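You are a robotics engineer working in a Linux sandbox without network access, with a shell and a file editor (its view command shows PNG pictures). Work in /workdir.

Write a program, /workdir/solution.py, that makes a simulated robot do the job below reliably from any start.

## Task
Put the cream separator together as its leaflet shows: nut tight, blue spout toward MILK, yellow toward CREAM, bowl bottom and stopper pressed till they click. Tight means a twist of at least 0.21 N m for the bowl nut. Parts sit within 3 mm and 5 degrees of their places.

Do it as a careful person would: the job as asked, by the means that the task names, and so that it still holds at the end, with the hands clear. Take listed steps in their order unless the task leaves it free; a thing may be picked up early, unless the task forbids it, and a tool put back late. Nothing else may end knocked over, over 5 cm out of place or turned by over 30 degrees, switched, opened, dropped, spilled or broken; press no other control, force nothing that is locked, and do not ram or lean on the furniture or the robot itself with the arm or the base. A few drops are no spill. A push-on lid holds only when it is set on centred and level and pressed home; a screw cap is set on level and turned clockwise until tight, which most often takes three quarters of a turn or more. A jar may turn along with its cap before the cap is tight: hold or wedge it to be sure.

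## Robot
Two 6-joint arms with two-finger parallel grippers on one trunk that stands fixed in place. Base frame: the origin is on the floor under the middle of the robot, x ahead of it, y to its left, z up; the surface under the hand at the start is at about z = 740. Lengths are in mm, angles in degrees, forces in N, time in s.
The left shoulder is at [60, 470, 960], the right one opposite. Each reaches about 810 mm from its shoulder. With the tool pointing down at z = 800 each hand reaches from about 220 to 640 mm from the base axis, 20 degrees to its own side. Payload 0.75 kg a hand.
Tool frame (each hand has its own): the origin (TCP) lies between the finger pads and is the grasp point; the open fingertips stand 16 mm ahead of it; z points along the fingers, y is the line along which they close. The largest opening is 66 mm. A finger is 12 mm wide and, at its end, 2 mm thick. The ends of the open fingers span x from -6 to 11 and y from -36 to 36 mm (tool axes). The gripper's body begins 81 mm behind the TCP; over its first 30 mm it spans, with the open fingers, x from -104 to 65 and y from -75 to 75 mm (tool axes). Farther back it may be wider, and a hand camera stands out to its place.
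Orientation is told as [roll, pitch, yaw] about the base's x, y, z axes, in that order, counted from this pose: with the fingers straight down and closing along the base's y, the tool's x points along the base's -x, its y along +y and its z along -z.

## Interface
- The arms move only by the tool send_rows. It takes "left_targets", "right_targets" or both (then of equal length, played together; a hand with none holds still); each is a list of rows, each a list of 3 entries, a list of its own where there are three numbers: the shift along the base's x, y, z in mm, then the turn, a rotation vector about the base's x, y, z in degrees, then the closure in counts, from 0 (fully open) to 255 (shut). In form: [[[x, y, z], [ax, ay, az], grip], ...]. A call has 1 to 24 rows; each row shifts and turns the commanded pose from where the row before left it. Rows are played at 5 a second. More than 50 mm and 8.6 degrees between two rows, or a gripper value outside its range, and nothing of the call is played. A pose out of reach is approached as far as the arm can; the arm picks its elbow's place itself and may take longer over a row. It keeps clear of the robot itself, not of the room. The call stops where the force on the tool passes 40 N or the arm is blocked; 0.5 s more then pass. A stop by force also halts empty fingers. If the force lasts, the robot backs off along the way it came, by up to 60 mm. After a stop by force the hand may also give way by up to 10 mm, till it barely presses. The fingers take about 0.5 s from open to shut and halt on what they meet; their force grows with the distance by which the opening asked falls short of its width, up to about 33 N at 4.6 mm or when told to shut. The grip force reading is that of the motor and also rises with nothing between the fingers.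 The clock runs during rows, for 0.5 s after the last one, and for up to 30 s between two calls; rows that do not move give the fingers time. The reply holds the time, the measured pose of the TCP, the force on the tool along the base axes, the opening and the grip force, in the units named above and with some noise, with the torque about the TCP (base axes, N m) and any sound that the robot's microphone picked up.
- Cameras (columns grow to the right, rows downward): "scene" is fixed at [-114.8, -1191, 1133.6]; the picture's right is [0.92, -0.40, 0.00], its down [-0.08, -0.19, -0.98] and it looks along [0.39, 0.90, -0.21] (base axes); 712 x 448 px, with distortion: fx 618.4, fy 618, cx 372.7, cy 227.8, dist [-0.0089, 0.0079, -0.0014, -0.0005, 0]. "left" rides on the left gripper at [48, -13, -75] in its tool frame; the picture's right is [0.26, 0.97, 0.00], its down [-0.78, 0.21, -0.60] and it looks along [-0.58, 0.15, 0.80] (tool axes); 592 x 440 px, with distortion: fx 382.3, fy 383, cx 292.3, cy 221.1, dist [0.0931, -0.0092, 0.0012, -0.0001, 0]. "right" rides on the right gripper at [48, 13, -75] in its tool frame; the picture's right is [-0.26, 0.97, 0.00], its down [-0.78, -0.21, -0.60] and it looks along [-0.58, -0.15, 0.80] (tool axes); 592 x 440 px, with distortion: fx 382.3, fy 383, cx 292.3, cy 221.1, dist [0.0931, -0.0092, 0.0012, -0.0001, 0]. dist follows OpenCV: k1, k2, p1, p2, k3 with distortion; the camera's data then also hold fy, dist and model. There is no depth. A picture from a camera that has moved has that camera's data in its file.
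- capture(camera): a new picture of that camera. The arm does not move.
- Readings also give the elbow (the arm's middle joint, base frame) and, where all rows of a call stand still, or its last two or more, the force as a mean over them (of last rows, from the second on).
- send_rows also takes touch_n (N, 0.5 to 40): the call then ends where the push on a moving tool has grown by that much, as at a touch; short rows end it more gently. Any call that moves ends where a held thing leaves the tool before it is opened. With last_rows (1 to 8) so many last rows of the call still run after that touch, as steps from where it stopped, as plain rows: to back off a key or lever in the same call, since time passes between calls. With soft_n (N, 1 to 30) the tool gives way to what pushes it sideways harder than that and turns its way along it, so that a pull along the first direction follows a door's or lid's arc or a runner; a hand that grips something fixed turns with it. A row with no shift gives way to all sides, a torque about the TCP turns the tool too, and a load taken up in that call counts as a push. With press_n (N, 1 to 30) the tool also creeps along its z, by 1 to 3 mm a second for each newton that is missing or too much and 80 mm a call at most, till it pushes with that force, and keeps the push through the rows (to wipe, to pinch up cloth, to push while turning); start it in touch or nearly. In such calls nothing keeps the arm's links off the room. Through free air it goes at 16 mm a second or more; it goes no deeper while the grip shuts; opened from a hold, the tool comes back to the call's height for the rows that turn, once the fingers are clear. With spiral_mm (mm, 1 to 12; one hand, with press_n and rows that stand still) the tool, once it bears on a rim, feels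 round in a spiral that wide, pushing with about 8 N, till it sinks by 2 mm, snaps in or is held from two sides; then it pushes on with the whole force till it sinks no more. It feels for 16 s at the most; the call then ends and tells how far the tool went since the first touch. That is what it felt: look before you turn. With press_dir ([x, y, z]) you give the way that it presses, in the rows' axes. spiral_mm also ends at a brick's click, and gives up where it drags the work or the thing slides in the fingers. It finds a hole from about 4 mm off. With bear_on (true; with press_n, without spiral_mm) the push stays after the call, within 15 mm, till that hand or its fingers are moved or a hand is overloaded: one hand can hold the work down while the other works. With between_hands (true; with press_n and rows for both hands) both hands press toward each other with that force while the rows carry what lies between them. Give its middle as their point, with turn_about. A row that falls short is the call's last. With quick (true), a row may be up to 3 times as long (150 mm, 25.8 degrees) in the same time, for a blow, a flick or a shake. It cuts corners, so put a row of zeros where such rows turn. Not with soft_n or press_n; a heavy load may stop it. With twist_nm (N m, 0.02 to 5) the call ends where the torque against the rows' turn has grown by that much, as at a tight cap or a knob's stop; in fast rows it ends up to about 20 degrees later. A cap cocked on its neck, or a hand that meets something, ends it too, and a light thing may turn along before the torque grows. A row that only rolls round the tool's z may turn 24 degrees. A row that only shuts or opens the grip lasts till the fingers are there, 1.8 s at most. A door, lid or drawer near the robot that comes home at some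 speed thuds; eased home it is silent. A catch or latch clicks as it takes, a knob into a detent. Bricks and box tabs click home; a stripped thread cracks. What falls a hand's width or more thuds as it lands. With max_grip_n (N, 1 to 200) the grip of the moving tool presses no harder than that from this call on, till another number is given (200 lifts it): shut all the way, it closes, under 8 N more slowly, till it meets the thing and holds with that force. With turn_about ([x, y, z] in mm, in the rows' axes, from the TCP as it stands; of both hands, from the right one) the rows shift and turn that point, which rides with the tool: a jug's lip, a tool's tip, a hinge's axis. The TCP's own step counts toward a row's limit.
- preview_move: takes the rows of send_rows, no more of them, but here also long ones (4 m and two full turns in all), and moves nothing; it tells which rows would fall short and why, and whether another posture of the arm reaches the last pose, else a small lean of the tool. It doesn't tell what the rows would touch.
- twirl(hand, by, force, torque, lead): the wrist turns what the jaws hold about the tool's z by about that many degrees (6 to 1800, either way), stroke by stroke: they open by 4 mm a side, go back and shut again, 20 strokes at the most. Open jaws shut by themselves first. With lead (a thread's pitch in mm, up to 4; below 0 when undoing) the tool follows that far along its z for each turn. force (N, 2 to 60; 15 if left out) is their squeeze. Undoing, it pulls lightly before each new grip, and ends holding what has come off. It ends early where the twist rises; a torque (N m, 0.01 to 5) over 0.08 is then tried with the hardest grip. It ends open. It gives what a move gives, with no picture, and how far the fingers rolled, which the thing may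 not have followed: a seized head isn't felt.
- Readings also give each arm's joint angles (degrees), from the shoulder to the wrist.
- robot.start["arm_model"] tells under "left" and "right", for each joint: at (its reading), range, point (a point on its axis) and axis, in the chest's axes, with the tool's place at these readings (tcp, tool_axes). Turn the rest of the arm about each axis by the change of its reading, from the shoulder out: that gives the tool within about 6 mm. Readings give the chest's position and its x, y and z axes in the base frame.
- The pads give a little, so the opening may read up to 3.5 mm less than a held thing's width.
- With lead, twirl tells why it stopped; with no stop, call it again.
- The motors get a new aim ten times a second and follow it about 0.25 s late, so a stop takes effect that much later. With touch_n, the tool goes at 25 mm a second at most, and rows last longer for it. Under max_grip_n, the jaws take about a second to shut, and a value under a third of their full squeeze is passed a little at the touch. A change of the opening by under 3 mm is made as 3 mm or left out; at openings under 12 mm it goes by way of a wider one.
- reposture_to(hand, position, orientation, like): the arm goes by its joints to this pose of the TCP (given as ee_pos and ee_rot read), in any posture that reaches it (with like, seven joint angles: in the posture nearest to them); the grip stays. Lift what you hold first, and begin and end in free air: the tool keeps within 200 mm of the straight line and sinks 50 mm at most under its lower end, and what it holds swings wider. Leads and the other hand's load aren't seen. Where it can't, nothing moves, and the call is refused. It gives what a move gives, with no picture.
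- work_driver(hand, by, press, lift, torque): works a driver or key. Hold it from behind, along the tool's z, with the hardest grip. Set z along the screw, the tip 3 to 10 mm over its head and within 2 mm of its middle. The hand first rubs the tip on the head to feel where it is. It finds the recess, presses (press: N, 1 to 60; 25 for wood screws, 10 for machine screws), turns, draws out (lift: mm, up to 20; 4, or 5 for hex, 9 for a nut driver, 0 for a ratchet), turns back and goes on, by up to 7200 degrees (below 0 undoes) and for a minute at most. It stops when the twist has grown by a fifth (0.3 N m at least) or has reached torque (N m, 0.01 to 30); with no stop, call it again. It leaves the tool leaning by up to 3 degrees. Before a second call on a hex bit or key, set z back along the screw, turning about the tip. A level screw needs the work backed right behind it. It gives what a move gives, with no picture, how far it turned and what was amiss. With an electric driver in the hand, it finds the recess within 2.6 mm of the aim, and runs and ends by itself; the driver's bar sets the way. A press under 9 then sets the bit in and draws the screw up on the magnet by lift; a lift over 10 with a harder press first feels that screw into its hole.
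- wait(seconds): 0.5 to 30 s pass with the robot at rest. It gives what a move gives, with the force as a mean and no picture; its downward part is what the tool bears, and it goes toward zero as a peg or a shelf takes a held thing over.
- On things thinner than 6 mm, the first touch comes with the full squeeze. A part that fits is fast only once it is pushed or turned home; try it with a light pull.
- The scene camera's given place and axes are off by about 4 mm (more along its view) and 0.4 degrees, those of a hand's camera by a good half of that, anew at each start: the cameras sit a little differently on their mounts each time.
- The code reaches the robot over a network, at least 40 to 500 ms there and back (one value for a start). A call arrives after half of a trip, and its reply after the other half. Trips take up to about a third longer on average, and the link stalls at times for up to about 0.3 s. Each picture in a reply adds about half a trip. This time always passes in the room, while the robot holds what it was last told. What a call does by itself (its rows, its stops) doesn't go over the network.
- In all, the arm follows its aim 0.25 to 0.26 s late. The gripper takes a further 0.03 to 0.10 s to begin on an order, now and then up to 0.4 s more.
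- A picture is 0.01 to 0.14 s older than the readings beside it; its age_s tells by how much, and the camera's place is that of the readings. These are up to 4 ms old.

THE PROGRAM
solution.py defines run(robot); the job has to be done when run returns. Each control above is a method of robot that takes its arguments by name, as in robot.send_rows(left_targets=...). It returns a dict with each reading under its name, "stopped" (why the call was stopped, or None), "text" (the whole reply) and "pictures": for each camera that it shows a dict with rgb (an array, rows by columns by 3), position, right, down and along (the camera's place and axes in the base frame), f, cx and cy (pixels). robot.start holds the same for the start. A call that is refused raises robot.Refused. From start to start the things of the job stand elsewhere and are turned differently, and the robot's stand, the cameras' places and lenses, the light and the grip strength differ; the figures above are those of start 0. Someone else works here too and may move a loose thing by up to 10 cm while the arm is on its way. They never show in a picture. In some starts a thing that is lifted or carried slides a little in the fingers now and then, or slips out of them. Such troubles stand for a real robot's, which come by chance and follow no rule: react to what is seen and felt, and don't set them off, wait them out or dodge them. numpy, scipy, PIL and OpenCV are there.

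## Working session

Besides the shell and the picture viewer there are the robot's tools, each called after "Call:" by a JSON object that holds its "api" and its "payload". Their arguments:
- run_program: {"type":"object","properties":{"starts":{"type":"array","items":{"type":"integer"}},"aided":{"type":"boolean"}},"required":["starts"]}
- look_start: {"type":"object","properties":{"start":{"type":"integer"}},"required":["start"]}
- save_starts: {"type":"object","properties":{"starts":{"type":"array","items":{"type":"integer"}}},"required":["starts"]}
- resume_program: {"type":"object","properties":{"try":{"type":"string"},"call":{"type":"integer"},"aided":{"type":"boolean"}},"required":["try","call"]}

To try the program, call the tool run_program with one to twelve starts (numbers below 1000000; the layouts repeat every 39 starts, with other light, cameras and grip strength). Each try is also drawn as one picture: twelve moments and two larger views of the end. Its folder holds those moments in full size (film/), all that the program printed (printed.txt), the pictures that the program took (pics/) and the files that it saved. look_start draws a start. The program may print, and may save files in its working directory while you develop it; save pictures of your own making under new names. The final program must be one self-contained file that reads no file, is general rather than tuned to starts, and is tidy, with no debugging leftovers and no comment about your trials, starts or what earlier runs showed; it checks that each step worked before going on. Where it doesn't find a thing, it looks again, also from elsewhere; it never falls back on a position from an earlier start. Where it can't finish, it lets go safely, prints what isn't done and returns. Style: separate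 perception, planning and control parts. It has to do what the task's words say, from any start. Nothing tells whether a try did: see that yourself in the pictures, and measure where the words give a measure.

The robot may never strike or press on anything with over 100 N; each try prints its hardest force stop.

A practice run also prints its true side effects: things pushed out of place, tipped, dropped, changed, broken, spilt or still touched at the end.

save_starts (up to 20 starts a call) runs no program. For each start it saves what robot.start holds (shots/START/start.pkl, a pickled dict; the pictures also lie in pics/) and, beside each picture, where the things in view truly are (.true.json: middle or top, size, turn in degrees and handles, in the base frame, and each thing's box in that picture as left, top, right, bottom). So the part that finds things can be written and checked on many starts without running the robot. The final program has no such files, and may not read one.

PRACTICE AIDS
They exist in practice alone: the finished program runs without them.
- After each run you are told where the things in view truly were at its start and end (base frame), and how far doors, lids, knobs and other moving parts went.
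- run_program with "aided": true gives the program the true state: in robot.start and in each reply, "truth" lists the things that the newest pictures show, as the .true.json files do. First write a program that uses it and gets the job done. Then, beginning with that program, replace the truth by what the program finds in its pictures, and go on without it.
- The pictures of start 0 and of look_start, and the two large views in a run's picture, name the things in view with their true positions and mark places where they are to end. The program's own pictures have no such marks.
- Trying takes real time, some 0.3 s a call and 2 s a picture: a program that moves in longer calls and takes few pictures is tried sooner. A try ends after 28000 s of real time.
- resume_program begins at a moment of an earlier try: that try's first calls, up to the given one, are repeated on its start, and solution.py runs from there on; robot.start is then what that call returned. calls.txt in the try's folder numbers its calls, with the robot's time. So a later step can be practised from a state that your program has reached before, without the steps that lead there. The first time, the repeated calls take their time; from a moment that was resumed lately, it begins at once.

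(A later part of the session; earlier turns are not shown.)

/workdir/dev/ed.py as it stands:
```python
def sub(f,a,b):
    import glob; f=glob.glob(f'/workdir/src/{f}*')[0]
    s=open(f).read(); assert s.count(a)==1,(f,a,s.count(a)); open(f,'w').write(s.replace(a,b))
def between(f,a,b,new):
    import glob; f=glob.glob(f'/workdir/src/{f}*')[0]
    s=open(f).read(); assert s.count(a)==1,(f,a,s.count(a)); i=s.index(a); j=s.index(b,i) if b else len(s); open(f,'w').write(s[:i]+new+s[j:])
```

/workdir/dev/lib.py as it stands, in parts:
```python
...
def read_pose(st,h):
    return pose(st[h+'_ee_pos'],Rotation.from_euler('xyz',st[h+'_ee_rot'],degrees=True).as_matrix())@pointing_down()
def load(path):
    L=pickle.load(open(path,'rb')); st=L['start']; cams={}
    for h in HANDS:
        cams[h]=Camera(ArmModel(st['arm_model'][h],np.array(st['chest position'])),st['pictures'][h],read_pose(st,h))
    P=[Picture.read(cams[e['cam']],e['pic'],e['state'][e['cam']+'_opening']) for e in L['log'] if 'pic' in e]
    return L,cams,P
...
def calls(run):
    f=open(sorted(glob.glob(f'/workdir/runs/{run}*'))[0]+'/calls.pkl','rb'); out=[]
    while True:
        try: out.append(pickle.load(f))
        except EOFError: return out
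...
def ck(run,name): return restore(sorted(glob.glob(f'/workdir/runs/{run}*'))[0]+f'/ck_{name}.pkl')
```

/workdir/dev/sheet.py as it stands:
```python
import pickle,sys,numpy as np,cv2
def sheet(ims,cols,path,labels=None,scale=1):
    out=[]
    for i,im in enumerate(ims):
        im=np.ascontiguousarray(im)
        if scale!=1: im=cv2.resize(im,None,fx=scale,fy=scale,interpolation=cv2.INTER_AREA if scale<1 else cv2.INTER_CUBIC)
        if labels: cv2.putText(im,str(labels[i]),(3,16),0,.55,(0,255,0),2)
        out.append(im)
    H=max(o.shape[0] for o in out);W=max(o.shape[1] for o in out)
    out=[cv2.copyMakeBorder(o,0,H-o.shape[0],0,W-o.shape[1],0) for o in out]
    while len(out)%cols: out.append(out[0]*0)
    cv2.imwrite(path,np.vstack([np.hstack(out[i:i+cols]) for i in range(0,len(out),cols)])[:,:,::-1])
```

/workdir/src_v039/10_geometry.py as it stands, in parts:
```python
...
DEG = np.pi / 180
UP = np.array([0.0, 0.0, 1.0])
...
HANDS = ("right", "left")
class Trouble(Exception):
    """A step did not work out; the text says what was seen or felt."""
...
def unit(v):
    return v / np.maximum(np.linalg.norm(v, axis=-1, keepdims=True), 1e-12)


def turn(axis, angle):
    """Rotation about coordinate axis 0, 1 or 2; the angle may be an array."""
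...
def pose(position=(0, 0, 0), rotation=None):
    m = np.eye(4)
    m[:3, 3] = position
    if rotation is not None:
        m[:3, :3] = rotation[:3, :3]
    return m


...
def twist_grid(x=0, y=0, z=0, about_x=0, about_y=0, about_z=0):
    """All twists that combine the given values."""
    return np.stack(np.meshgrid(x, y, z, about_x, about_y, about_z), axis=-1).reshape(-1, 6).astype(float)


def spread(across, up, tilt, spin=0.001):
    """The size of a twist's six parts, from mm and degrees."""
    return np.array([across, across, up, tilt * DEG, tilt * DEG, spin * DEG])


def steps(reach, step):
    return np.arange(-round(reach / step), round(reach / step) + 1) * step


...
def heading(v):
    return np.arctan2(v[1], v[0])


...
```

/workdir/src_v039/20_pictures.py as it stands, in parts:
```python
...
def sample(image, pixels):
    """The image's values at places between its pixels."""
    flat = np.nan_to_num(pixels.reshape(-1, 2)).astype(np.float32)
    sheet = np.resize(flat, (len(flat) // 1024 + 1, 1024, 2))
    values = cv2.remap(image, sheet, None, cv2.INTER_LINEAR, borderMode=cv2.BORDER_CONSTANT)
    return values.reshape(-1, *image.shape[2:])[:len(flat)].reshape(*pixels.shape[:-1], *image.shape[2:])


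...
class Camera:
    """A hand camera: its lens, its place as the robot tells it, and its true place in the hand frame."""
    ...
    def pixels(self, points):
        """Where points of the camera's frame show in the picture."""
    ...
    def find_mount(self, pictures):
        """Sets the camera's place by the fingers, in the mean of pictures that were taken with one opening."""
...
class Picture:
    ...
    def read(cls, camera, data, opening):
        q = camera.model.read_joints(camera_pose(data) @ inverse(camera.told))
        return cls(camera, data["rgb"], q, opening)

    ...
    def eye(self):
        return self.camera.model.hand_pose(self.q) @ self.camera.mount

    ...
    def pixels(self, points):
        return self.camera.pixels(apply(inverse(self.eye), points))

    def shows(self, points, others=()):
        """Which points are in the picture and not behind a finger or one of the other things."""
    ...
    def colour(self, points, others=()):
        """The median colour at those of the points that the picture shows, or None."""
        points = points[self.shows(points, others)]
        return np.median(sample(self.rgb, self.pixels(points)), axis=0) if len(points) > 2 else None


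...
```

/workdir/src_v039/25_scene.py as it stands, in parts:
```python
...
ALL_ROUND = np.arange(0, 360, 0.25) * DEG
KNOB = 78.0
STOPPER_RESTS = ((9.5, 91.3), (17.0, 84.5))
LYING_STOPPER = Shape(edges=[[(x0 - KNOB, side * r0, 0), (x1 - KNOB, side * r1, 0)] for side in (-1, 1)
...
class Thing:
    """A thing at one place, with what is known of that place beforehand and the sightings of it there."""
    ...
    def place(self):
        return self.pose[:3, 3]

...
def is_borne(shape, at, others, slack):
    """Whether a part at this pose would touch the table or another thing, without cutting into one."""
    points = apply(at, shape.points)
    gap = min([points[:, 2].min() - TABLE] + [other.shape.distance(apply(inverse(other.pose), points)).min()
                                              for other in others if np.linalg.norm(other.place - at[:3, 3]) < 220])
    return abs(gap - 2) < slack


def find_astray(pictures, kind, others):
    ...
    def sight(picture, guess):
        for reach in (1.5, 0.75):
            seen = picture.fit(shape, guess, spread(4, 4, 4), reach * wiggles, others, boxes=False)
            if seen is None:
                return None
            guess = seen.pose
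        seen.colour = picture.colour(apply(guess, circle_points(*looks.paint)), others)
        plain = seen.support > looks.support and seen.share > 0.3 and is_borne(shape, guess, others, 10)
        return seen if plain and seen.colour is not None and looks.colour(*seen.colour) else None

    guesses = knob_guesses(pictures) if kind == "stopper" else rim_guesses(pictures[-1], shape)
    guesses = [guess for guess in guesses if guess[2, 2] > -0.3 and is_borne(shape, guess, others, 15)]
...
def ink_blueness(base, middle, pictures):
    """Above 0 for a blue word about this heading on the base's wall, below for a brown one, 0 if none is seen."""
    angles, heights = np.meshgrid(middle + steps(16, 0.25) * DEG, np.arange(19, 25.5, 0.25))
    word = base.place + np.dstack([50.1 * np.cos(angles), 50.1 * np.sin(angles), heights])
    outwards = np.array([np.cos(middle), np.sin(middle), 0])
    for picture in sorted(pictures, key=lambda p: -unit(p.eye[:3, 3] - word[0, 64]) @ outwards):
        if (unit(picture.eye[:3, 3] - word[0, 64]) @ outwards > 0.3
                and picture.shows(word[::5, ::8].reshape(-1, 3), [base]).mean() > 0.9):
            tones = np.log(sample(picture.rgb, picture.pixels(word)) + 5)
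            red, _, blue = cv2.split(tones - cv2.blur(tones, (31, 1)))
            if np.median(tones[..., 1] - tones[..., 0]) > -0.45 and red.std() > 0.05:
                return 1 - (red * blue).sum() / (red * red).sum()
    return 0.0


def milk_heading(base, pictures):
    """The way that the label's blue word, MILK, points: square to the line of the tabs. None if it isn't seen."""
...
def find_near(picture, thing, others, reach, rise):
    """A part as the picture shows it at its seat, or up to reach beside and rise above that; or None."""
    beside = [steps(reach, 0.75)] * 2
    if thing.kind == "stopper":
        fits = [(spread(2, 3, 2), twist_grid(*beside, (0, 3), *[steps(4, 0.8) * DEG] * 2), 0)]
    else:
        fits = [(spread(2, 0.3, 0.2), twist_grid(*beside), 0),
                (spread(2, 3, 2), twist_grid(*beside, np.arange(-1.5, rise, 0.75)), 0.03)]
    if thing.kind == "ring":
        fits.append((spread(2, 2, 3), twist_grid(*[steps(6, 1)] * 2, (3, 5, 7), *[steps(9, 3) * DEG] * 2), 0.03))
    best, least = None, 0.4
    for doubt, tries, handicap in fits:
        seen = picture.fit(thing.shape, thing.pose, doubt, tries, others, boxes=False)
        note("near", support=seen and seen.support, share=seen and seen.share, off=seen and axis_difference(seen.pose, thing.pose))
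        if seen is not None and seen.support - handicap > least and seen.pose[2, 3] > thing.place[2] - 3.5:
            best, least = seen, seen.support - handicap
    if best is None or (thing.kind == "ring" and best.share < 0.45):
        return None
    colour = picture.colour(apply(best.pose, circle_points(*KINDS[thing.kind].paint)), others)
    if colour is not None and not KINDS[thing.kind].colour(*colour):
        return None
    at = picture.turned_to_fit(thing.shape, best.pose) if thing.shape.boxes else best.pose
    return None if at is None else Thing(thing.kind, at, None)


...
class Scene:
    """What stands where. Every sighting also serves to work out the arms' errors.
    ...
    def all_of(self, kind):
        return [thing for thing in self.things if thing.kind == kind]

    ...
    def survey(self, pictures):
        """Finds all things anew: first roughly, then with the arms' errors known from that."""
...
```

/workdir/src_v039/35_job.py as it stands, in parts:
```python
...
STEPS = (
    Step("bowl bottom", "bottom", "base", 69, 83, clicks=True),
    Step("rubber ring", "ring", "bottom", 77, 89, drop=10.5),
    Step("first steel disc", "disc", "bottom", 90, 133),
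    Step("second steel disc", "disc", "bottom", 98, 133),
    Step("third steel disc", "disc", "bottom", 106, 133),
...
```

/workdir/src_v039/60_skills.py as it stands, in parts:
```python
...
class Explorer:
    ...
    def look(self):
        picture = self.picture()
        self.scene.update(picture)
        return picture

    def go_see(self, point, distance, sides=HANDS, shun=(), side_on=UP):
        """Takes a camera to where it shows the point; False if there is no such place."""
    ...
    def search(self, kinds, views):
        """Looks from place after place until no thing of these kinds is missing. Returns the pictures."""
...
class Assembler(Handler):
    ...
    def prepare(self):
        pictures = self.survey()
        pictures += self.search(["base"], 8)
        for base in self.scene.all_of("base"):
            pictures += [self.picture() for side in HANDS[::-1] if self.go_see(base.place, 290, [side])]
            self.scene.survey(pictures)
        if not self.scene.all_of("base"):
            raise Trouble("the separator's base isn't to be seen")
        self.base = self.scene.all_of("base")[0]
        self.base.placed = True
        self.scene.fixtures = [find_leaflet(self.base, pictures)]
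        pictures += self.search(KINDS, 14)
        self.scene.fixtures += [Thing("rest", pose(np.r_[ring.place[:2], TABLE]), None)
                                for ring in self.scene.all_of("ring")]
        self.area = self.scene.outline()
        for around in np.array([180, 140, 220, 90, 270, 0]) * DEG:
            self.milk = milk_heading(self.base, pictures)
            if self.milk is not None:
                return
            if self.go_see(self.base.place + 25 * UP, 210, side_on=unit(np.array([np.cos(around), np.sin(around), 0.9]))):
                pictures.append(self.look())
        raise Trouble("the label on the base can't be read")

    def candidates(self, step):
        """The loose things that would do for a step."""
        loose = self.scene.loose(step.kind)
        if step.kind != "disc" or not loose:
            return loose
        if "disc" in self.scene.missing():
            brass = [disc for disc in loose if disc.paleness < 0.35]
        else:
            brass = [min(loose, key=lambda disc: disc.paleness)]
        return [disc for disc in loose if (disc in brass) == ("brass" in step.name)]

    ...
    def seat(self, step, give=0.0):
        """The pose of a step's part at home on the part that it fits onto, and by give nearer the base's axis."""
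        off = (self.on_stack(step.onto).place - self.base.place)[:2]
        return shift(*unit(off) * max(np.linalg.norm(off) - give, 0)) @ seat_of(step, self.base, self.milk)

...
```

View /workdir/pics/a.png

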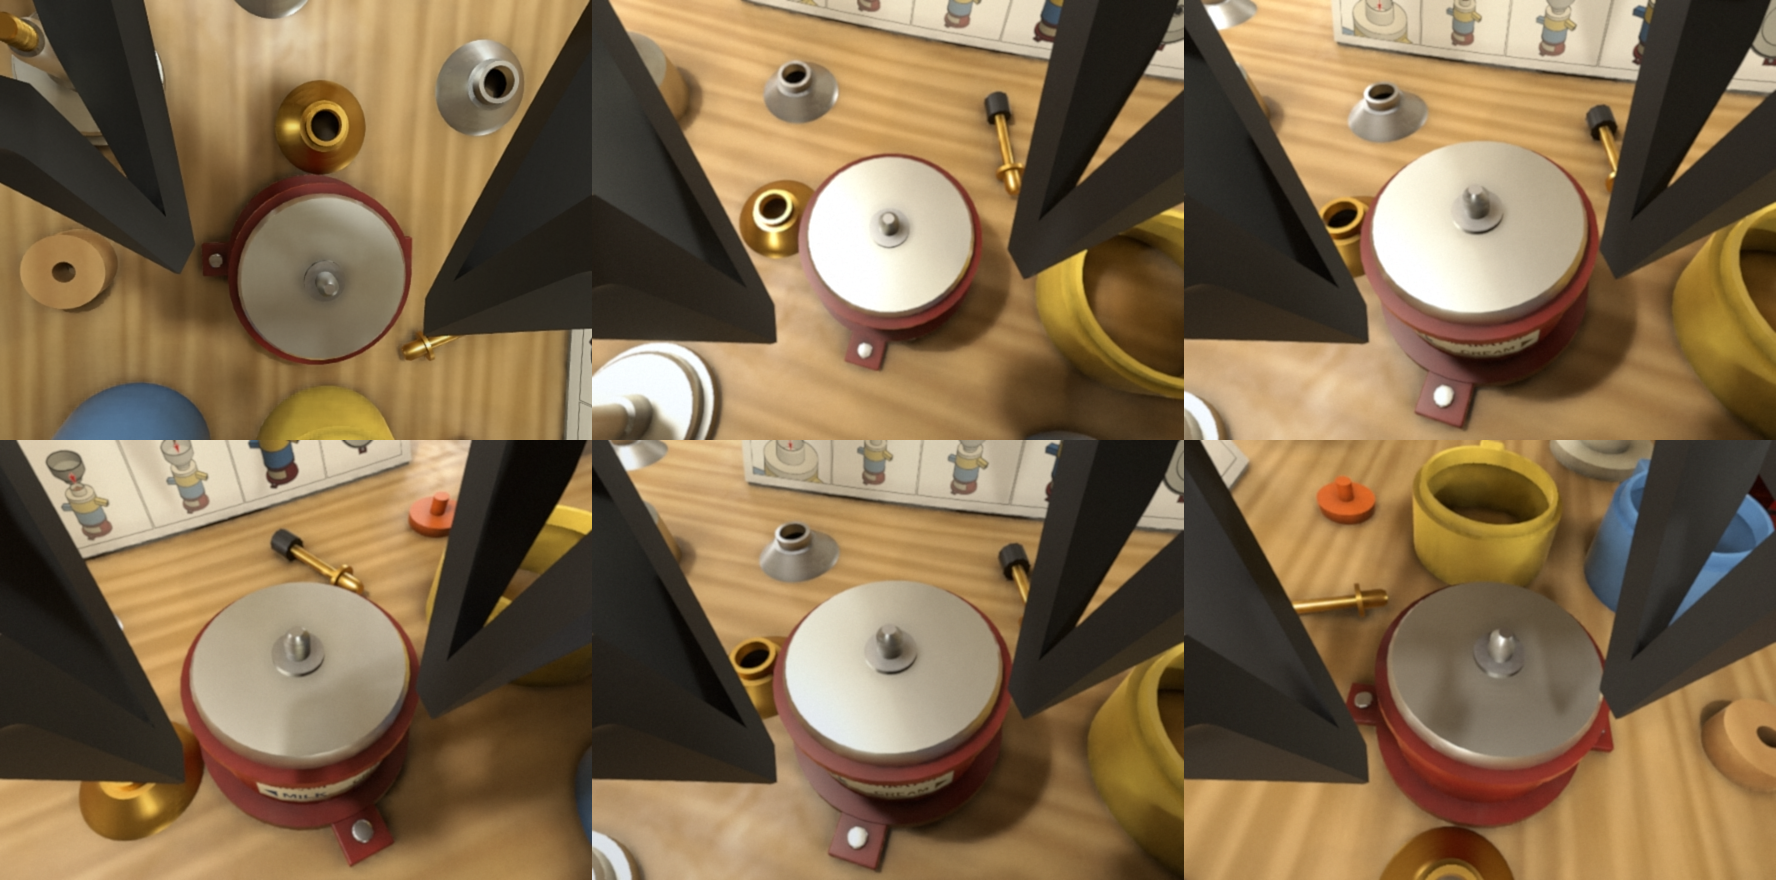

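```bash
cd /workdir/dev; export OMP_NUM_THREADS=1; cat > t74.py <<'E'
from lib import *
def world(run,upto=60):
    C=calls(run)
    import glob
    d=sorted(glob.glob(f'/workdir/runs/{run}*'))[0]
    return C
run='039_start216'
C=calls(run)
st=pickle.load(open('/workdir/shots/%d/start.pkl'%(216%39),'rb'))
w=ck('039_start215','step0')
# cameras of this run
caps=[(n,x['camera'],k) for n,c,x,k in C if c=='capture']
cams={}
for h in HANDS:
    n,_,k=[c for c in caps if c[1]==h][0]
    cams[h]=Camera(w.cameras[h].model,k['pic'],read_pose(k['state'],h)); cams[h].model.errors[:]=0
P=[Picture.read(cams[h],k['pic'],k['state'][h+'_opening']) for n,h,k in caps]
for h in HANDS: cams[h].find_mount([p for p in P[:11] if p.camera is cams[h]])
sc=Scene(list(cams.values())); sc.survey(P)
base=sc.all_of('base')[0]; print(base.place,heading(base.pose[:3,0])/DEG)
pickle.dump(None,open('/tmp/x','wb'))
ims=[]
for middle in np.array([154,206])*DEG:
    angles, heights = np.meshgrid(middle + steps(16, 0.25) * DEG, np.arange(19, 25.5, 0.25))
    word = base.place + np.dstack([50.1 * np.cos(angles), 50.1 * np.sin(angles), heights])
    outwards = np.array([np.cos(middle), np.sin(middle), 0])
    for i,p in enumerate(P):
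        f=unit(p.eye[:3, 3] - word[0, 64]) @ outwards
        if f>.3:
            tones = np.log(sample(p.rgb, p.pixels(word)) + 5)
            red, _, blue = cv2.split(tones - cv2.blur(tones, (31, 1)))
            print(middle/DEG,i,round(f,2),round(p.shows(word[::5, ::8].reshape(-1, 3), [base]).mean(),2),np.median(tones[...,1]-tones[...,0]).round(2),red.std().round(3),(1 - (red * blue).sum() / (red * red).sum()).round(2))
            ims.append(cv2.resize(sample(p.rgb,p.pixels(word))[::-1].astype(np.uint8),None,fx=4,fy=4))
cv2.imwrite('/workdir/pics/a.png',np.vstack(ims)[:,:,::-1])
E
python t74.py; grep -h "inks" ../runs/03[3679]*/notes.txt | grep -v "0.0, 0.0" | sed 's/np.float32//g' | cut -c1-90
```

```text
[ 420.51 -201.89  740.04] -0.24999412535612292
154.0 6 0.43 0.0 0.0 0.0 nan
154.0 10 0.36 0.0 0.0 0.0 nan
206.0 0 0.41 0.0 0.0 0.0 nan
[24] inks front=180.25 inks=[(-0.9277158), 0.0]
[39] inks front=-179.75 inks=[(-0.975157), (0.13388532)]
[24] inks front=180.25 inks=[(-1.5227137), 0.0]
[32] inks front=179.75 inks=[(-1.2652848), 0.0]
[26] inks front=180.00 inks=[(-1.0591445), (0.17829162)]
[24] inks front=-179.75 inks=[(-1.228334), 0.0]
[33] inks front=180.25 inks=[(-1.2602067), 0.0]
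[27] inks front=178.00 inks=[(-1.2465062), 0.0]
[28] inks front=-179.25 inks=[(-0.93092775), (0.13674474)]
[24] inks front=179.50 inks=[(-1.4060242), 0.0]
[31] inks front=179.75 inks=[(-0.9698554), (-0.046111107)]
[58] inks front=-179.75 inks=[(-1.1159868), (-0.16404104)]
[29] inks front=-179.50 inks=[(-1.0133781), (0.015525222)]
[34] inks front=180.00 inks=[(-0.7770444), (0.22206384)]
[63] inks front=179.75 inks=[(-0.91344917), (0.19382381)]
[34] inks front=180.00 inks=[(-0.9510175), (0.25951606)]
[29] inks front=179.75 inks=[(-0.9851743), 0.0]
[29] inks front=179.50 inks=[(-1.2477918), (-0.106882095)]
[29] inks front=180.25 inks=[(-0.79699934), 0.0]
[29] inks front=180.25 inks=[(-0.9829787), 0.0]
[29] inks front=-179.25 inks=[(-1.437041), 0.0]
[29] inks front=180.00 inks=[(-0.9569186), 0.0]
[29] inks front=-179.75 inks=[(-1.258172), 0.0]
[29] inks front=180.75 inks=[(-1.1653812), 0.0]
[29] inks front=180.25 inks=[(-1.0500717), 0.0]
[29] inks front=-179.75 inks=[(-1.490916), 0.0]
[35] inks front=180.00 inks=[(-0.96465015), (0.099372864)]
[29] inks front=180.00 inks=[(-1.1165967), 0.0]
[29] inks front=180.00 inks=[(-1.0533061), 0.0]
[64] inks front=180.00 inks=[(-1.7460763), (-0.09001386)]
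[29] inks front=180.00 inks=[(-0.90181255), 0.0]
[29] inks front=-179.75 inks=[(-1.1114292), 0.0]
[33] inks front=179.75 inks=[(-0.9964886), 0.0]
[29] inks front=179.25 inks=[(-1.3928835), 0.0]
[33] inks front=-179.25 inks=[(-1.028043), (0.18300569)]
[31] inks front=179.00 inks=[(-0.7409264), (0.27418077)]
[29] inks front=179.75 inks=[(-1.0812478), 0.0]
[33] inks front=179.75 inks=[(-1.2056146), 0.0]
[29] inks front=-179.50 inks=[(-1.0824564), 0.0]
[29] inks front=180.00 inks=[(-0.6853759), 0.0]
[30] inks front=180.50 inks=[0.0, (-0.021253705)]
[32] inks front=-179.75 inks=[0.0, (-0.019147158)]
[34] inks front=-180.00 inks=[(-0.68584645), (0.27642232)]
[59] inks front=179.75 inks=[(-0.722486), (0.12790889)]
[29] inks front=180.00 inks=[(-1.2809184), 0.0]
[61] inks front=179.75 inks=[(-1.5793409), (-0.22106707)]
[29] inks front=179.50 inks=[(-1.0376627), (-0.10195172)]
[29] inks front=179.75 inks=[(-1.1563449), (-0.25470448)]
[29] inks front=-180.00 inks=[(-0.79342794), 0.0]/workdir/dev/t74.py:32: RuntimeWarning: invalid value encountered in scalar divide
  print(middle/DEG,i,round(f,2),round(p.shows(word[::5, ::8].reshape(-1, 3), [base]).mean(),2),np.median(tones[...,1]-tones[...,0]).round(2),red.std().round(3),(1 - (red * blue).sum() / (red * red).sum()).round(2))
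```

View /workdir/pics/a.png

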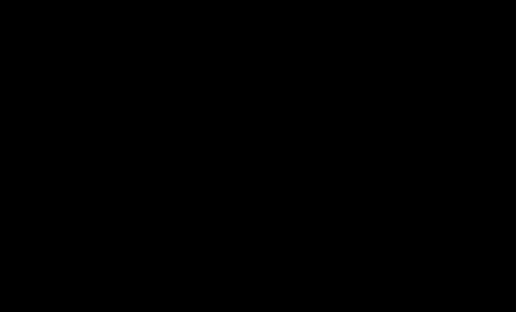

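```bash
cd /workdir/dev; export OMP_NUM_THREADS=1; sed -i 's/if f>.3:/if f>.05 and i>10:/' t74.py; python t74.py 2>&1 | grep -v -i warn; cat ../runs/039_start216/calls.txt | tail -22 | cut -c1-150
```

```text
[ 420.51 -201.89  740.04] -0.24999412535612292
154.0 13 0.11 0.36 -0.41 0.043 -0.4
154.0 14 0.28 1.0 -0.12 0.164 0.13
154.0 15 0.12 0.37 -0.43 0.044 -0.35
206.0 12 0.1 0.0 -0.68 0.008 -0.43
206.0 13 0.28 1.0 -0.16 0.102 -0.73
206.0 14 0.11 0.31 -0.72 0.035 -0.54
206.0 15 0.28 1.0 -0.16 0.102 -0.76
25 75.7 s send_rows
26 76.1 s capture
27 82.0 s send_rows
28 83.0 s send_rows
29 86.3 s send_rows
30 86.6 s capture
31 118.9 s send_rows
32 119.2 s capture
33 122.2 s send_rows
34 122.5 s capture
35 125.5 s send_rows
36 125.8 s capture
37 130.6 s send_rows
38 130.9 s capture
39 137.2 s send_rows
40 139.3 s send_rows
41 139.6 s capture
42 144.8 s send_rows
43 145.2 s capture
44 146.7 s send_rows
45 152.3 s send_rows
46 154.0 s send_rows
```

View /workdir/pics/a.png

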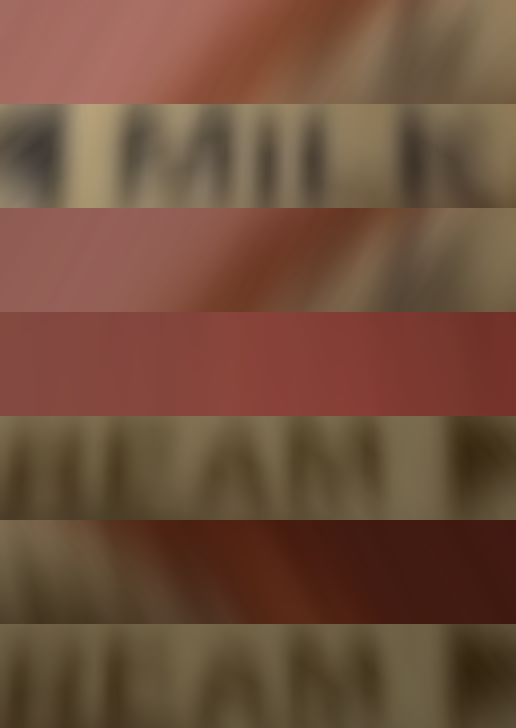

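```bash
cd /workdir; cat dev/ed.py; python - <<'E'
exec(open('dev/ed.py').read())
sub('25','@ outwards > 0.3\n','@ outwards > 0.25\n')
between('60','        for around in np.array([180, 140','    def candidates','''        self.milk = self.read_label(pictures)

    def read_label(self, pictures):
        """The way that the label points to MILK, if need be from a look at one side of the base after another."""
        sides = list(turn(2, np.array([205, 155, 180, 90, 270, 0]) * DEG)[:, :3, 0])
        while (milk := milk_heading(self.base, pictures)) is None:
            if not sides:
                raise Trouble("the label on the base can't be read")
            outwards = sides.pop(0)
            if self.go_see(self.base.place + 50 * outwards + 25 * UP, 210, side_on=unit(outwards + 0.9 * UP)):
                pictures.append(self.look())
        return milk

''')
E
sed -n 295,325p src/60_skills.py; cat runs/039_start220/printed.txt; grep -n -A40 "DROP" runs/039_start220/notes.txt | sed -n 1,10p; awk -F'[][]' '$2>=380 && $2<=470' runs/039_start220/notes.txt | cut -c1-220 | grep -v "^\[[0-9]*\] \(down\|near\|in \)"
```

```text
def sub(f,a,b):
    import glob; f=glob.glob(f'/workdir/src/{f}*')[0]
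    s=open(f).read(); assert s.count(a)==1,(f,a,s.count(a)); open(f,'w').write(s.replace(a,b))
def between(f,a,b,new):
    import glob; f=glob.glob(f'/workdir/src/{f}*')[0]
    s=open(f).read(); assert s.count(a)==1,(f,a,s.count(a)); i=s.index(a); j=s.index(b,i) if b else len(s); open(f,'w').write(s[:i]+new+s[j:])
        for base in self.scene.all_of("base"):
            pictures += [self.picture() for side in HANDS[::-1] if self.go_see(base.place, 290, [side])]
            self.scene.survey(pictures)
        if not self.scene.all_of("base"):
            raise Trouble("the separator's base isn't to be seen")
        self.base = self.scene.all_of("base")[0]
        self.base.placed = True
        self.scene.fixtures = [find_leaflet(self.base, pictures)]
        pictures += self.search(KINDS, 14)
        self.scene.fixtures += [Thing("rest", pose(np.r_[ring.place[:2], TABLE]), None)
                                for ring in self.scene.all_of("ring")]
        self.area = self.scene.outline()
        self.milk = self.read_label(pictures)

    def read_label(self, pictures):
        """The way that the label points to MILK, if need be from a look at one side of the base after another."""
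        sides = list(turn(2, np.array([205, 155, 180, 90, 270, 0]) * DEG)[:, :3, 0])
        while (milk := milk_heading(self.base, pictures)) is None:
            if not sides:
                raise Trouble("the label on the base can't be read")
            outwards = sides.pop(0)
            if self.go_see(self.base.place + 50 * outwards + 25 * UP, 210, side_on=unit(outwards + 0.9 * UP)):
                pictures.append(self.look())
        return milk

    def candidates(self, step):
        """The loose things that would do for a step."""
        loose = self.scene.loose(step.kind)
        if step.kind != "disc" or not loose:
            return loose
        if "disc" in self.scene.missing():
bowl bottom: dropped by the test
rubber ring: dropped by the test
second steel disc: dropped by the test
third steel disc: dropped by the test
third steel disc: the part doesn't show in its seat
third steel disc: the part doesn't show in its seat
third steel disc: the part doesn't show in its seat
third steel disc: the part doesn't show in its seat
third steel disc: the part doesn't show in its seat
third steel disc: the part doesn't show in its seat
third steel disc: the part doesn't show in its seat
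third steel disc: the part doesn't show in its seat
third steel disc: the part doesn't show in its seat
gave up on the third steel disc
Not done: third steel disc, brass disc, bowl hood, bowl nut, blue spout, yellow spout, float chamber, float, milk can, stopper, last check
26:[71] DROP kind=bottom at=[ 475.46 -152.28   82.43] axis=[-0. -0.  1.] base=[ 476.26 -153.14]
27-[74] TROUBLE why=dropped by the test
28-[77] held scores=[0.3  0.65] moved=[ 2.45  1.28 -9.44  0.5  -1.55  0.  ]
29-[79] held scores=[0.72 0.69] moved=[-0.01  0.03 -0.    0.03  0.01 -0.  ]
30-[82] in miss=[ 1.06  1.34  0.38  0.28 -0.14 -0.18] f=[0.5 1.6 1.8]
31-[89] room kind=hood now=5.50 then=5.50
32-[89] room kind=nut now=5.26 then=5.26
33-[89] room kind=stopper now=7.17 then=7.17
34-[89] plan direct=0.00 relay=False side=right tilt=0.00
35-[91] before grip there=True fresh=True s=0.73 share=0.72 off=[ 0.01 -0.02  0.    0.    0.   -0.  ] votes=0.00
[382] before grip there=True fresh=True s=0.70 share=0.93 off=[ 0.03 -0.    0.   -0.    0.    0.  ] votes=0.00
[385] at grip miss=[-1.2   0.45 -0.84 -0.08  0.16  0.15]
[386] closed miss=[-0.07 -0.04 -1.04  0.04 -0.02 -0.04] opening=25.20 width=27 f=[-2.9  1.5  1.8]
[388] held scores=[0.71 0.68] moved=[ 0.93 -0.6   0.2   0.05 -0.2  -0.  ]
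[389] DROP kind=disc at=[421.16  55.46  47.84] axis=[-0.06 -0.01  1.  ] base=[ 476.45 -152.96]
[392] TROUBLE why=dropped by the test
[399] seated off=None
[402] seated off=None
[404] seated off=None
[404] search missing=['disc'] spot=[ 430. -245.  745.]
[406] searched missing=['disc']
[406] astray s=[]
[406] search missing=['disc'] spot=[455. -45. 745.]
[408] searched missing=[]
[408] room kind=hood now=5.53 then=5.53
[408] room kind=nut now=5.28 then=5.28
[408] room kind=stopper now=7.36 then=7.36
[408] plan direct=2.75 relay=False side=right tilt=20.00
[410] before grip there=True fresh=True s=0.85 share=0.94 off=[ 0.41 -0.32  0.03 -0.   -0.    0.  ] votes=0.00
[413] before grip there=True fresh=True s=0.85 share=0.90 off=[-0.02  0.07 -0.01 -0.   -0.    0.  ] votes=0.00
[416] at grip miss=[ 0.38  0.75 -0.04 -0.12 -0.03  0.32]
[417] closed miss=[ 0.69  0.97 -0.33 -0.04 -0.08  0.42] opening=25.80 width=27 f=[-1.9 -2.4 -0.2]
[419] held scores=[0.83 0.8 ] moved=[ 0.8   1.08  0.06  0.1  -0.31  0.  ]
[421] held scores=[0.75 0.72] moved=[ 0.03  0.    0.03  0.1  -0.04  0.  ]
[424] held scores=[0.76 0.73] moved=[-0.01  0.   -0.01 -0.   -0.    0.  ]
[428] entry miss=[-0.3  -0.06  0.8   0.06 -0.07  0.06] f=[ 1.1  0.9 -1.8]
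[439] seated off=None
[441] seated off=None
[443] seated off=None
[443] TROUBLE why=the part doesn't show in its seat
[445] seated off=None
[447] seated off=None
[449] seated off=None
[449] search missing=['disc'] spot=[405. -95. 745.]
[451] searched missing=['disc']
[451] astray s=[]
[451] search missing=['disc'] spot=[ 430. -220.  745.]
[453] searched missing=['disc']
[453] astray s=[(0.72, array([ 477., -153.,  839.]), array([-0., -0.,  1.]))]
[455] astray s=[(0.58, array([ 477., -152.,  841.]), array([-0.04,  0.01,  1.  ])), (0.72, array([ 477., -153.,  839.]), array([-0., -0.,  1.]))]
[455] room kind=hood now=5.54 then=5.54
[455] room kind=nut now=5.27 then=5.27
[455] room kind=stopper now=7.35 then=7.35
[455] plan direct=0.00 relay=False side=right tilt=0.00
[457] before grip there=True fresh=True s=0.68 share=0.59 off=[-0.18 -0.11 -0.61 -0.25  0.82 -0.  ] votes=0.00
[460] before grip there=True fresh=True s=0.67 share=0.60 off=[-0.03  0.04 -0.1  -0.01  0.15 -0.  ] votes=0.00
[464] at grip miss=[-0.18 -0.32 -0.75 -0.04 -0.04 -0.14]
[465] closed miss=[ 0.04 -0.44 -0.44 -0.12 -0.1  -0.14] opening=25.80 width=27 f=[-2.8 -2.4 -0.1]
[469] held scores=[0.69 0.66] moved=[ 0.15 -0.3   0.11  0.15 -0.09  0.  ]
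```

```bash
cd /workdir; awk -F'[][]' '$2>=225 && $2<=450' runs/039_start220/notes.txt | cut -c1-220 | grep -v "^\[[0-9]*\] \(down\|room\)" | grep -v "held\|grip"
```

```text
[231] nudge miss=[-1.12 -0.42 -0.38  0.07 -0.21  0.05] low=172.54 f=[-3.2 -2.8  0.5]
[232] nudge miss=[-1.29 -0.07 -1.32 -0.37  0.35  0.01] low=172.54 f=[-3.2 -3.   0.1]
[233] nudge miss=[ 0.12  0.01 -0.54 -0.07  0.11  0.15] low=172.54 f=[ 3.2  3.4 -1.2]
[237] near support=0.69 share=0.55 off=[-0.11 -0.01  0.06  0.   -0.05  0.  ]
[237] near support=0.68 share=0.55 off=[-0.11 -0.01  0.06  0.01 -0.08  0.  ]
[237] near support=0.47 share=0.48 off=[ 0.23  0.11  1.96  3.16 -9.86  0.  ]
[237] seated off=[-0.11 -0.01  0.06  0.   -0.05 -0.  ]
[237] checkpoint step2 call=237 t=788.34
[237] ==== first steel disc 
[237] search missing=['disc'] spot=[655. 130. 745.]
[240] searched missing=[]
[240] plan direct=0.95 relay=False side=right tilt=10.00
[252] closed miss=[-1.21 -0.21 -0.91 -0.14  0.48  0.02] opening=25.80 width=27 f=[-4.  -3.5  0.9]
[262] entry miss=[ 0.38 -0.6   1.26 -0.03  0.26  0.13] f=[ 1.2  2.1 -2.1]
[263] in miss=[ 1.08  1.25  0.02  0.22 -0.19  0.07] f=[ 0.  -0.3  0.8]
[264] in miss=[ 0.98  0.29 30.34  0.15 -0.24 -0.01] f=[1.4 0.9 2. ]
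[265] in miss=[ 1.34 -0.11 21.75  0.02 -0.22 -0.  ] f=[ 0.6 -1.1  1.2]
[266] in miss=[ 0.3   0.24 11.93 -0.02  0.    0.04] f=[-0.8 -1.8  0.3]
[267] in miss=[ 0.53 -0.02  3.83 -0.07  0.09 -0.03] f=[ 0.5 -0.6  1.1]
[268] in miss=[ 0.83  0.29  0.06  0.13 -0.14 -0.11] f=[-0.9 -1.2  9.4]
[275] near support=0.68 share=0.69 off=[-0.04  0.53  0.   -0.14 -0.08  0.  ]
[275] near support=0.68 share=0.69 off=[-0.04  0.52  0.02 -0.24 -0.14  0.  ]
[275] seated off=[-0.04  0.53  0.   -0.14 -0.08  0.  ]
[275] checkpoint step3 call=275 t=857.67
[275] ==== second steel disc 
[275] plan direct=inf relay=0.78 side=None tilt=None
[275] move kind=disc start=[508.16 113.79 740.02] to=[339.32 -35.94 740.  ] side=left cost=0.78
[286] closed miss=[-0.33  0.43 -1.05  0.08  0.11  0.2 ] opening=25.80 width=27 f=[-2.7  3.1  1.8]
[293] in miss=[ 0.33 -2.93  0.25 -0.09 -0.15 -0.29] f=[-2.2  2.4  0.6]
[300] plan direct=0.00 relay=False side=right tilt=0.00
[312] closed miss=[-0.46  0.66  0.6   0.15 -0.13  0.18] opening=25.80 width=27 f=[ 4.   4.9 -0.5]
[315] DROP kind=disc at=[ 484.5  -111.47  207.79] axis=[-0.23 -0.07  0.97] base=[ 476.46 -153.09]
[318] TROUBLE why=dropped by the test
[325] near support=None share=None off=None
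[325] near support=None share=None off=None
[325] seated off=None
[327] near support=0.34 share=0.79 off=[ 0.75 -2.02 -0.24 -0.06 -0.05  0.  ]
[327] near support=0.62 share=0.79 off=[-0.12  0.15 -5.92  2.25  0.35 -0.  ]
[327] seated off=None
[329] near support=0.29 share=0.80 off=[ 2.53 -0.33 -0.24 -0.05 -0.03  0.  ]
[329] near support=0.55 share=0.77 off=[ 0.41  0.47 -5.35 -0.17  1.76  0.  ]
[329] seated off=None
[329] search missing=['disc'] spot=[430. -70. 745.]
[331] searched missing=['disc']
[331] astray s=[]
[331] search missing=['disc'] spot=[ 580. -195.  745.]
[333] searched missing=['disc']
[333] astray s=[(0.6, array([576., -66., 788.]), array([0.  , 0.01, 1.  ]))]
[335] astray s=[(0.67, array([ 476., -153.,  831.]), array([-0.,  0.,  1.]))]
[337] astray s=[(0.67, array([ 476., -153.,  831.]), array([-0.,  0.,  1.])), (0.67, array([ 476., -153.,  831.]), array([-0.01,  0.  ,  1.  ]))]
[337] plan direct=0.00 relay=False side=right tilt=0.00
[350] closed miss=[ 0.99 -1.28  0.71  0.27 -0.35 -0.42] opening=25.80 width=27 f=[2.9 1.8 1.3]
[364] entry miss=[ 0.05  0.44  0.58  0.11 -0.08 -0.09] f=[-0.1 -0.4 -1.8]
[365] in miss=[ 0.51  0.95  1.6   0.36 -0.39  0.05] f=[0.8 0.7 1.2]
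[366] in miss=[ 0.04 -0.64 22.29 -0.01  0.08 -0.03] f=[-0.5  0.1  1. ]
[367] in miss=[ 0.48 -0.04 13.7   0.06  0.   -0.  ] f=[ 1.2 -0.2  1.2]
[368] in miss=[ 0.09 -0.21  5.32 -0.01 -0.05 -0.06] f=[ 0.8 -0.2  0.7]
[369] in miss=[ 0.45  0.21 -2.18 -0.07  0.03  0.05] f=[0.7 0.2 0.5]
[376] near support=0.36 share=0.73 off=[-1.49 -1.66 -0.51 -0.23  0.01  0.  ]
[376] near support=0.44 share=0.72 off=[-1.47 -1.64 -1.09 -1.45 -0.08  0.  ]
[376] seated off=[-1.47 -1.64 -1.09 -1.45 -0.08 -0.  ]
[376] checkpoint step4 call=376 t=1006.60
[376] ==== third steel disc 
[376] plan direct=inf relay=0.64 side=None tilt=None
[376] move kind=disc start=[483.84 222.08 740.  ] to=[339.32 -35.94 740.  ] side=left cost=0.64
[386] closed miss=[-0.07 -0.04 -1.04  0.04 -0.02 -0.04] opening=25.20 width=27 f=[-2.9  1.5  1.8]
[389] DROP kind=disc at=[421.16  55.46  47.84] axis=[-0.06 -0.01  1.  ] base=[ 476.45 -152.96]
[392] TROUBLE why=dropped by the test
[399] near support=0.08 share=0.25 off=[-0.53 -0.46 -0.01 -0.   -0.    0.  ]
[399] near support=0.27 share=0.15 off=[-1.22  0.99  4.49 -0.05 -0.92  0.  ]
[399] seated off=None
[402] near support=0.19 share=0.81 off=[-2.28 -1.85 -0.01 -0.02  0.04  0.  ]
[402] near support=0.24 share=0.81 off=[-2.99 -1.66 -0.36 -0.5   0.68  0.  ]
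[402] seated off=None
[404] near support=0.18 share=0.81 off=[ 0.73 -2.52 -0.04 -0.06 -0.02  0.  ]
[404] near support=0.22 share=0.80 off=[ 0.75 -2.56 -1.38 -1.62 -0.86  0.  ]
[404] seated off=None
[404] search missing=['disc'] spot=[ 430. -245.  745.]
[406] searched missing=['disc']
[406] astray s=[]
[406] search missing=['disc'] spot=[455. -45. 745.]
[408] searched missing=[]
[408] plan direct=2.75 relay=False side=right tilt=20.00
[417] closed miss=[ 0.69  0.97 -0.33 -0.04 -0.08  0.42] opening=25.80 width=27 f=[-1.9 -2.4 -0.2]
[428] entry miss=[-0.3  -0.06  0.8   0.06 -0.07  0.06] f=[ 1.1  0.9 -1.8]
[429] in miss=[ 2.01 -0.33  1.02 -0.03 -0.12  0.25] f=[0.3 0.4 0.6]
[430] in miss=[ 0.81 -0.98 15.95  0.05 -0.2   0.18] f=[1.2 0.8 0.9]
[431] in miss=[ 0.81  0.13  5.96 -0.12 -0.09  0.08] f=[-0.7  0.1  1.7]
[432] in miss=[ 0.36 -0.14  0.56 -0.04 -0.03  0.03] f=[ 1.4 -0.8  0.1]
[439] near support=0.14 share=0.73 off=[-1.29 -0.59  0.01 -0.01 -0.    0.  ]
[439] near support=0.19 share=0.72 off=[-1.03 -0.33 -3.1   0.79  0.41 -0.  ]
[439] seated off=None
[441] near support=0.28 share=0.82 off=[-1.55  2.59 -0.18 -0.01  0.07  0.  ]
[441] near support=0.48 share=0.80 off=[-0.37  1.46 -4.41 -0.98  0.63  0.  ]
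[441] seated off=None
[443] near support=0.23 share=0.81 off=[ 1.44  0.2  -0.03 -0.02 -0.06  0.  ]
[443] near support=0.28 share=0.80 off=[ 2.71 -0.04 -0.99 -0.5  -3.05  0.  ]
[443] seated off=None
[443] TROUBLE why=the part doesn't show in its seat
[445] near support=0.23 share=0.81 off=[ 1.3   0.12 -0.04 -0.03 -0.06  0.  ]
[445] near support=0.27 share=0.80 off=[ 2.5  -0.03 -1.61 -0.59 -2.3   0.  ]
[445] seated off=None
[447] near support=0.31 share=0.81 off=[-1.47  2.4  -0.22 -0.03  0.09  0.  ]
[447] near support=0.49 share=0.80 off=[-0.32  0.89 -4.62 -1.11  0.63  0.  ]
[447] seated off=None
[449] near support=0.28 share=0.81 off=[-1.12 -2.01 -0.35  0.1  -0.01  0.  ]
[449] near support=0.57 share=0.78 off=[ 0.21 -0.26 -6.23  0.36  0.49 -0.  ]
[449] seated off=None
[449] search missing=['disc'] spot=[405. -95. 745.]
```

```bash
cd /workdir; python - <<'E'
exec(open('dev/ed.py').read())
sub('25','''        plain = seen.support > looks.support and seen.share > 0.3 and is_borne(shape, guess, others, 10)
        return seen if plain and seen.colour is not None and looks.colour(*seen.colour) else None
''','''        plain = seen.support > looks.support and seen.share > 0.3 and is_borne(shape, guess, others, 10)
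        known = any(other.kind == kind and np.linalg.norm(other.place - guess[:3, 3]) < 5.5 for other in others)
        return seen if plain and not known and seen.colour is not None and looks.colour(*seen.colour) else None
''')
sub('25','''    best, least = None, 0.4
''','''    if thing.kind == "disc":
        fits.append((spread(2, 0.3, 0.2), twist_grid(*beside, -DISC_PITCH), 0))
    best, least = None, 0.4
''')
sub('25','''        if seen is not None and seen.support - handicap > least and seen.pose[2, 3] > thing.place[2] - 3.5:
            best, least = seen, seen.support - handicap
    if best is None or (thing.kind == "ring" and best.share < 0.45):
''','''        if seen is not None and seen.support - handicap > least:
            best, least = seen, seen.support - handicap
    if best is None or best.pose[2, 3] < thing.place[2] - 3.5 or (thing.kind == "ring" and best.share < 0.45):
''')
sub('25','KNOB = 78.0\n','DISC_PITCH = 8.0\nKNOB = 78.0\n')
E
cat > dev/t75.py <<'E'
from lib import *
import re
# replay all seat checks with the new find_near
for d in sorted(glob.glob('../runs/039*')):
    run=d[8:]
    if not os.path.exists(d+'/ck_step2.pkl'): continue
    lines=open(d+'/notes.txt').read().split('\n')
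    k=None; todo=[]
    for l in lines:
        if (m:=re.match(r'\[\d+\] checkpoint step(\d+)',l)): k=int(m[1])
        if (m:=re.match(r'\[(\d+)\] seated off=(.*)',l)) and k in (2,3,4,5): todo.append((k,int(m[1]),m[2]))
    C={n:(x,kk) for n,c,x,kk in calls(run) if c=='capture' and n in [t[1] for t in todo]}
    for k,n,old in todo[:12]:
        w=ck(run,f'step{min(k+1,max(int(re.search(r"step(.*).pkl",f)[1]) for f in glob.glob(d+"/ck_*")))}'); x,kk=C[n]
        p=Picture.read(w.cameras[x['camera']],kk['pic'],kk['state'][x['camera']+'_opening'])
        step=STEPS[k]; thing=Thing('disc',w.seat(step),None)
        others=[t for t in w.scene.things if t.placed and t.place[2]<thing.place[2]-3]
        S=[]
        def note(what,draw=None,**kw): S.append(kw['support'] and round(kw['support'],2))
        f=find_near(p,thing,others,1.5,7)
        print(run,k,n,old[:25],'->',f and (f.place-thing.place).round(1),S,flush=True)
E
cd dev; export OMP_NUM_THREADS=1; python t75.py
```

```text
039_start210 2 185 [ 0.1   0.01 -0.02 -0.08  -> [ 0.1 -0.   0. ] []
039_start210 2 186 [ 0.14  0.11 -0.03 -0.09  -> [ 0.1  0.1 -0. ] []
039_start210 3 239 [ 0.79  0.04  0.24 -0.08  -> [0.8 0.1 0.2] []
039_start210 4 298 [ 0.47  0.25  0.14 -0.07  -> [0.5 0.3 0.2] []
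039_start210 5 329 [ 0.65 -0.43 -0.08  0.05  -> [ 0.6 -0.5 -0. ] []
039_start211 2 132 [ 0.6  -0.12 -0.04 -0.07  -> [ 0.6 -0.2 -0.1] []
039_start211 3 160 [-0.77 -0.07  0.05  0.01  -> [-0.8 -0.   0.1] []
039_start211 4 185 [-0.22  0.04  0.01  0.03  -> [-0.1  0.1  0. ] []
039_start211 4 186 [-0.19  0.08  0.07  0.04  -> [-0.2  0.1  0.1] []
039_start211 5 241 [ 0.02  0.14  0.03 -0.1   -> [0.1 0.2 0. ] []
039_start211 5 242 [ 0.04  0.17  0.04 -0.1   -> [0.1 0.2 0. ] []
039_start212 2 170 [ 0.32  0.37  0.1  -0.11  -> [0.3 0.4 0.1] []
039_start212 3 224 [ 0.92  0.33  0.22 -0.07  -> [0.9 0.3 0.2] []
039_start212 4 280 [ 0.74  0.16  0.38 -0.08  -> [0.7 0.2 0.4] []
039_start212 5 331 None -> None []
039_start212 5 333 None -> None []
039_start212 5 335 None -> None []
039_start212 5 365 [ 0.45 -0.34  0.27 -0.04  -> [ 0.4 -0.3  0.3] []
039_start213 2 166 None -> None []
039_start213 2 168 None -> None []
039_start213 2 170 None -> None []
039_start213 2 203 [ 0.29  0.55 -0.09 -0.18  -> [ 0.3  0.6 -0.1] []
039_start213 3 254 [-2.92  1.03 -1.77 -0.59  -> None []
039_start213 3 255 [-2.72  1.   -1.75 -1.38  -> None []
039_start213 4 310 [-0.97 -0.77 -1.17 -1.02  -> None []
039_start213 4 311 [-0.81 -0.5  -1.69 -1.52  -> None []
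039_start213 5 380 None -> None []
039_start213 5 382 None -> None []
039_start213 5 384 None -> None []
039_start213 5 386 None -> None []
039_start214 2 176 [ 0.15  0.41 -0.32 -0.2   -> [ 0.2  0.5 -0.3] []
039_start214 3 209 [-0.38 -0.68  0.31  0.07  -> [-0.4 -0.6  0.3] []
039_start214 4 264 [-0.1   0.11  0.34  0.06  -> [-0.1  0.1  0.3] []
039_start214 5 292 [ 0.61  0.24 -0.01 -0.05  -> [ 0.6  0.3 -0. ] []
039_start215 2 159 [ 0.67  0.24  0.12 -0.05  -> [0.7 0.3 0.1] []
039_start215 3 181 None -> None []
039_start215 3 183 None -> None []
039_start215 3 185 None -> None []
039_start215 3 223 [ 0.37 -0.13  0.41 -0.02  -> [ 0.4 -0.1  0.4] []
039_start215 4 247 None -> None []
039_start215 4 249 None -> None []
039_start215 4 251 None -> None []
039_start215 4 284 [ 0.76  0.29  0.27 -0.05  -> [0.7 0.3 0.3] []
039_start215 5 311 [ 0.29 -0.4   0.12 -0.01  -> [ 0.3 -0.4  0.1] []
039_start215 5 312 [ 0.41 -0.38  0.13  0.    -> [ 0.4 -0.4  0.1] []
039_start217 2 134 [-0.16 -0.1  -0.15 -0.13  -> [-0.1  0.  -0.1] []
039_start217 2 135 [-0.08 -0.01 -0.14 -0.12  -> [-0.1  0.  -0.1] []
039_start217 3 158 None -> None []
039_start217 3 160 None -> None []
039_start217 3 163 None -> None []
039_start217 3 229 [-0.62  0.23  0.19 -0.01  -> [-0.6  0.2  0.2] []
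039_start217 4 294 [-0.04  1.02  0.2  -0.06  -> [-0.   1.   0.2] []
039_start217 5 350 [-0.09  0.81 -0.01 -0.04  -> [-0.1  0.8  0. ] []
039_start219 2 170 None -> None []
039_start219 2 172 None -> None []
039_start219 2 175 None -> None []
039_start219 2 238 [ 0.74  0.56 -0.05 -0.13  -> [ 0.7  0.6 -0. ] []
039_start219 3 263 None -> None []
039_start219 3 265 None -> None []
039_start219 3 268 None -> None []
039_start219 3 307 [ 0.86  0.68  0.02  0.02  -> [0.9 0.7 0. ] []
039_start219 4 335 [ 0.96  0.35  0.05  0.09  -> [1.  0.3 0.1] []
039_start219 5 380 [ 1.12  0.26 -0.08  0.07  -> [ 1.1  0.2 -0.1] []
039_start220 2 275 [-0.04  0.53  0.   -0.14  -> [-0.   0.5  0. ] []
039_start220 3 325 None -> None []
039_start220 3 327 None -> None []
039_start220 3 329 None -> None []
039_start220 3 376 [-1.47 -1.64 -1.09 -1.45  -> None []
039_start220 4 399 None -> None []
039_start220 4 402 None -> None []
039_start220 4 404 None -> None []
039_start220 4 439 None -> None []
039_start220 4 441 None -> None []
039_start220 4 443 None -> None []
039_start220 4 445 None -> None []
039_start221 2 198 [-0.04  0.16 -0.18 -0.12  -> [ 0.   0.2 -0.1] []
039_start221 3 211 None -> None []
039_start221 3 213 None -> None []
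039_start221 3 216 None -> None []
039_start221 3 280 [-0.15  0.15  0.29  0.02  -> [-0.1  0.2  0.3] []
039_start221 4 334 [ 0.36 -0.11  0.34 -0.    -> [ 0.4 -0.1  0.3] []
039_start221 4 335 [ 0.36 -0.1   0.34 -0.03  -> [ 0.4 -0.1  0.3] []
039_start221 5 402 [ 0.43  0.07  0.17 -0.03  -> [0.4 0.  0.2] []
```

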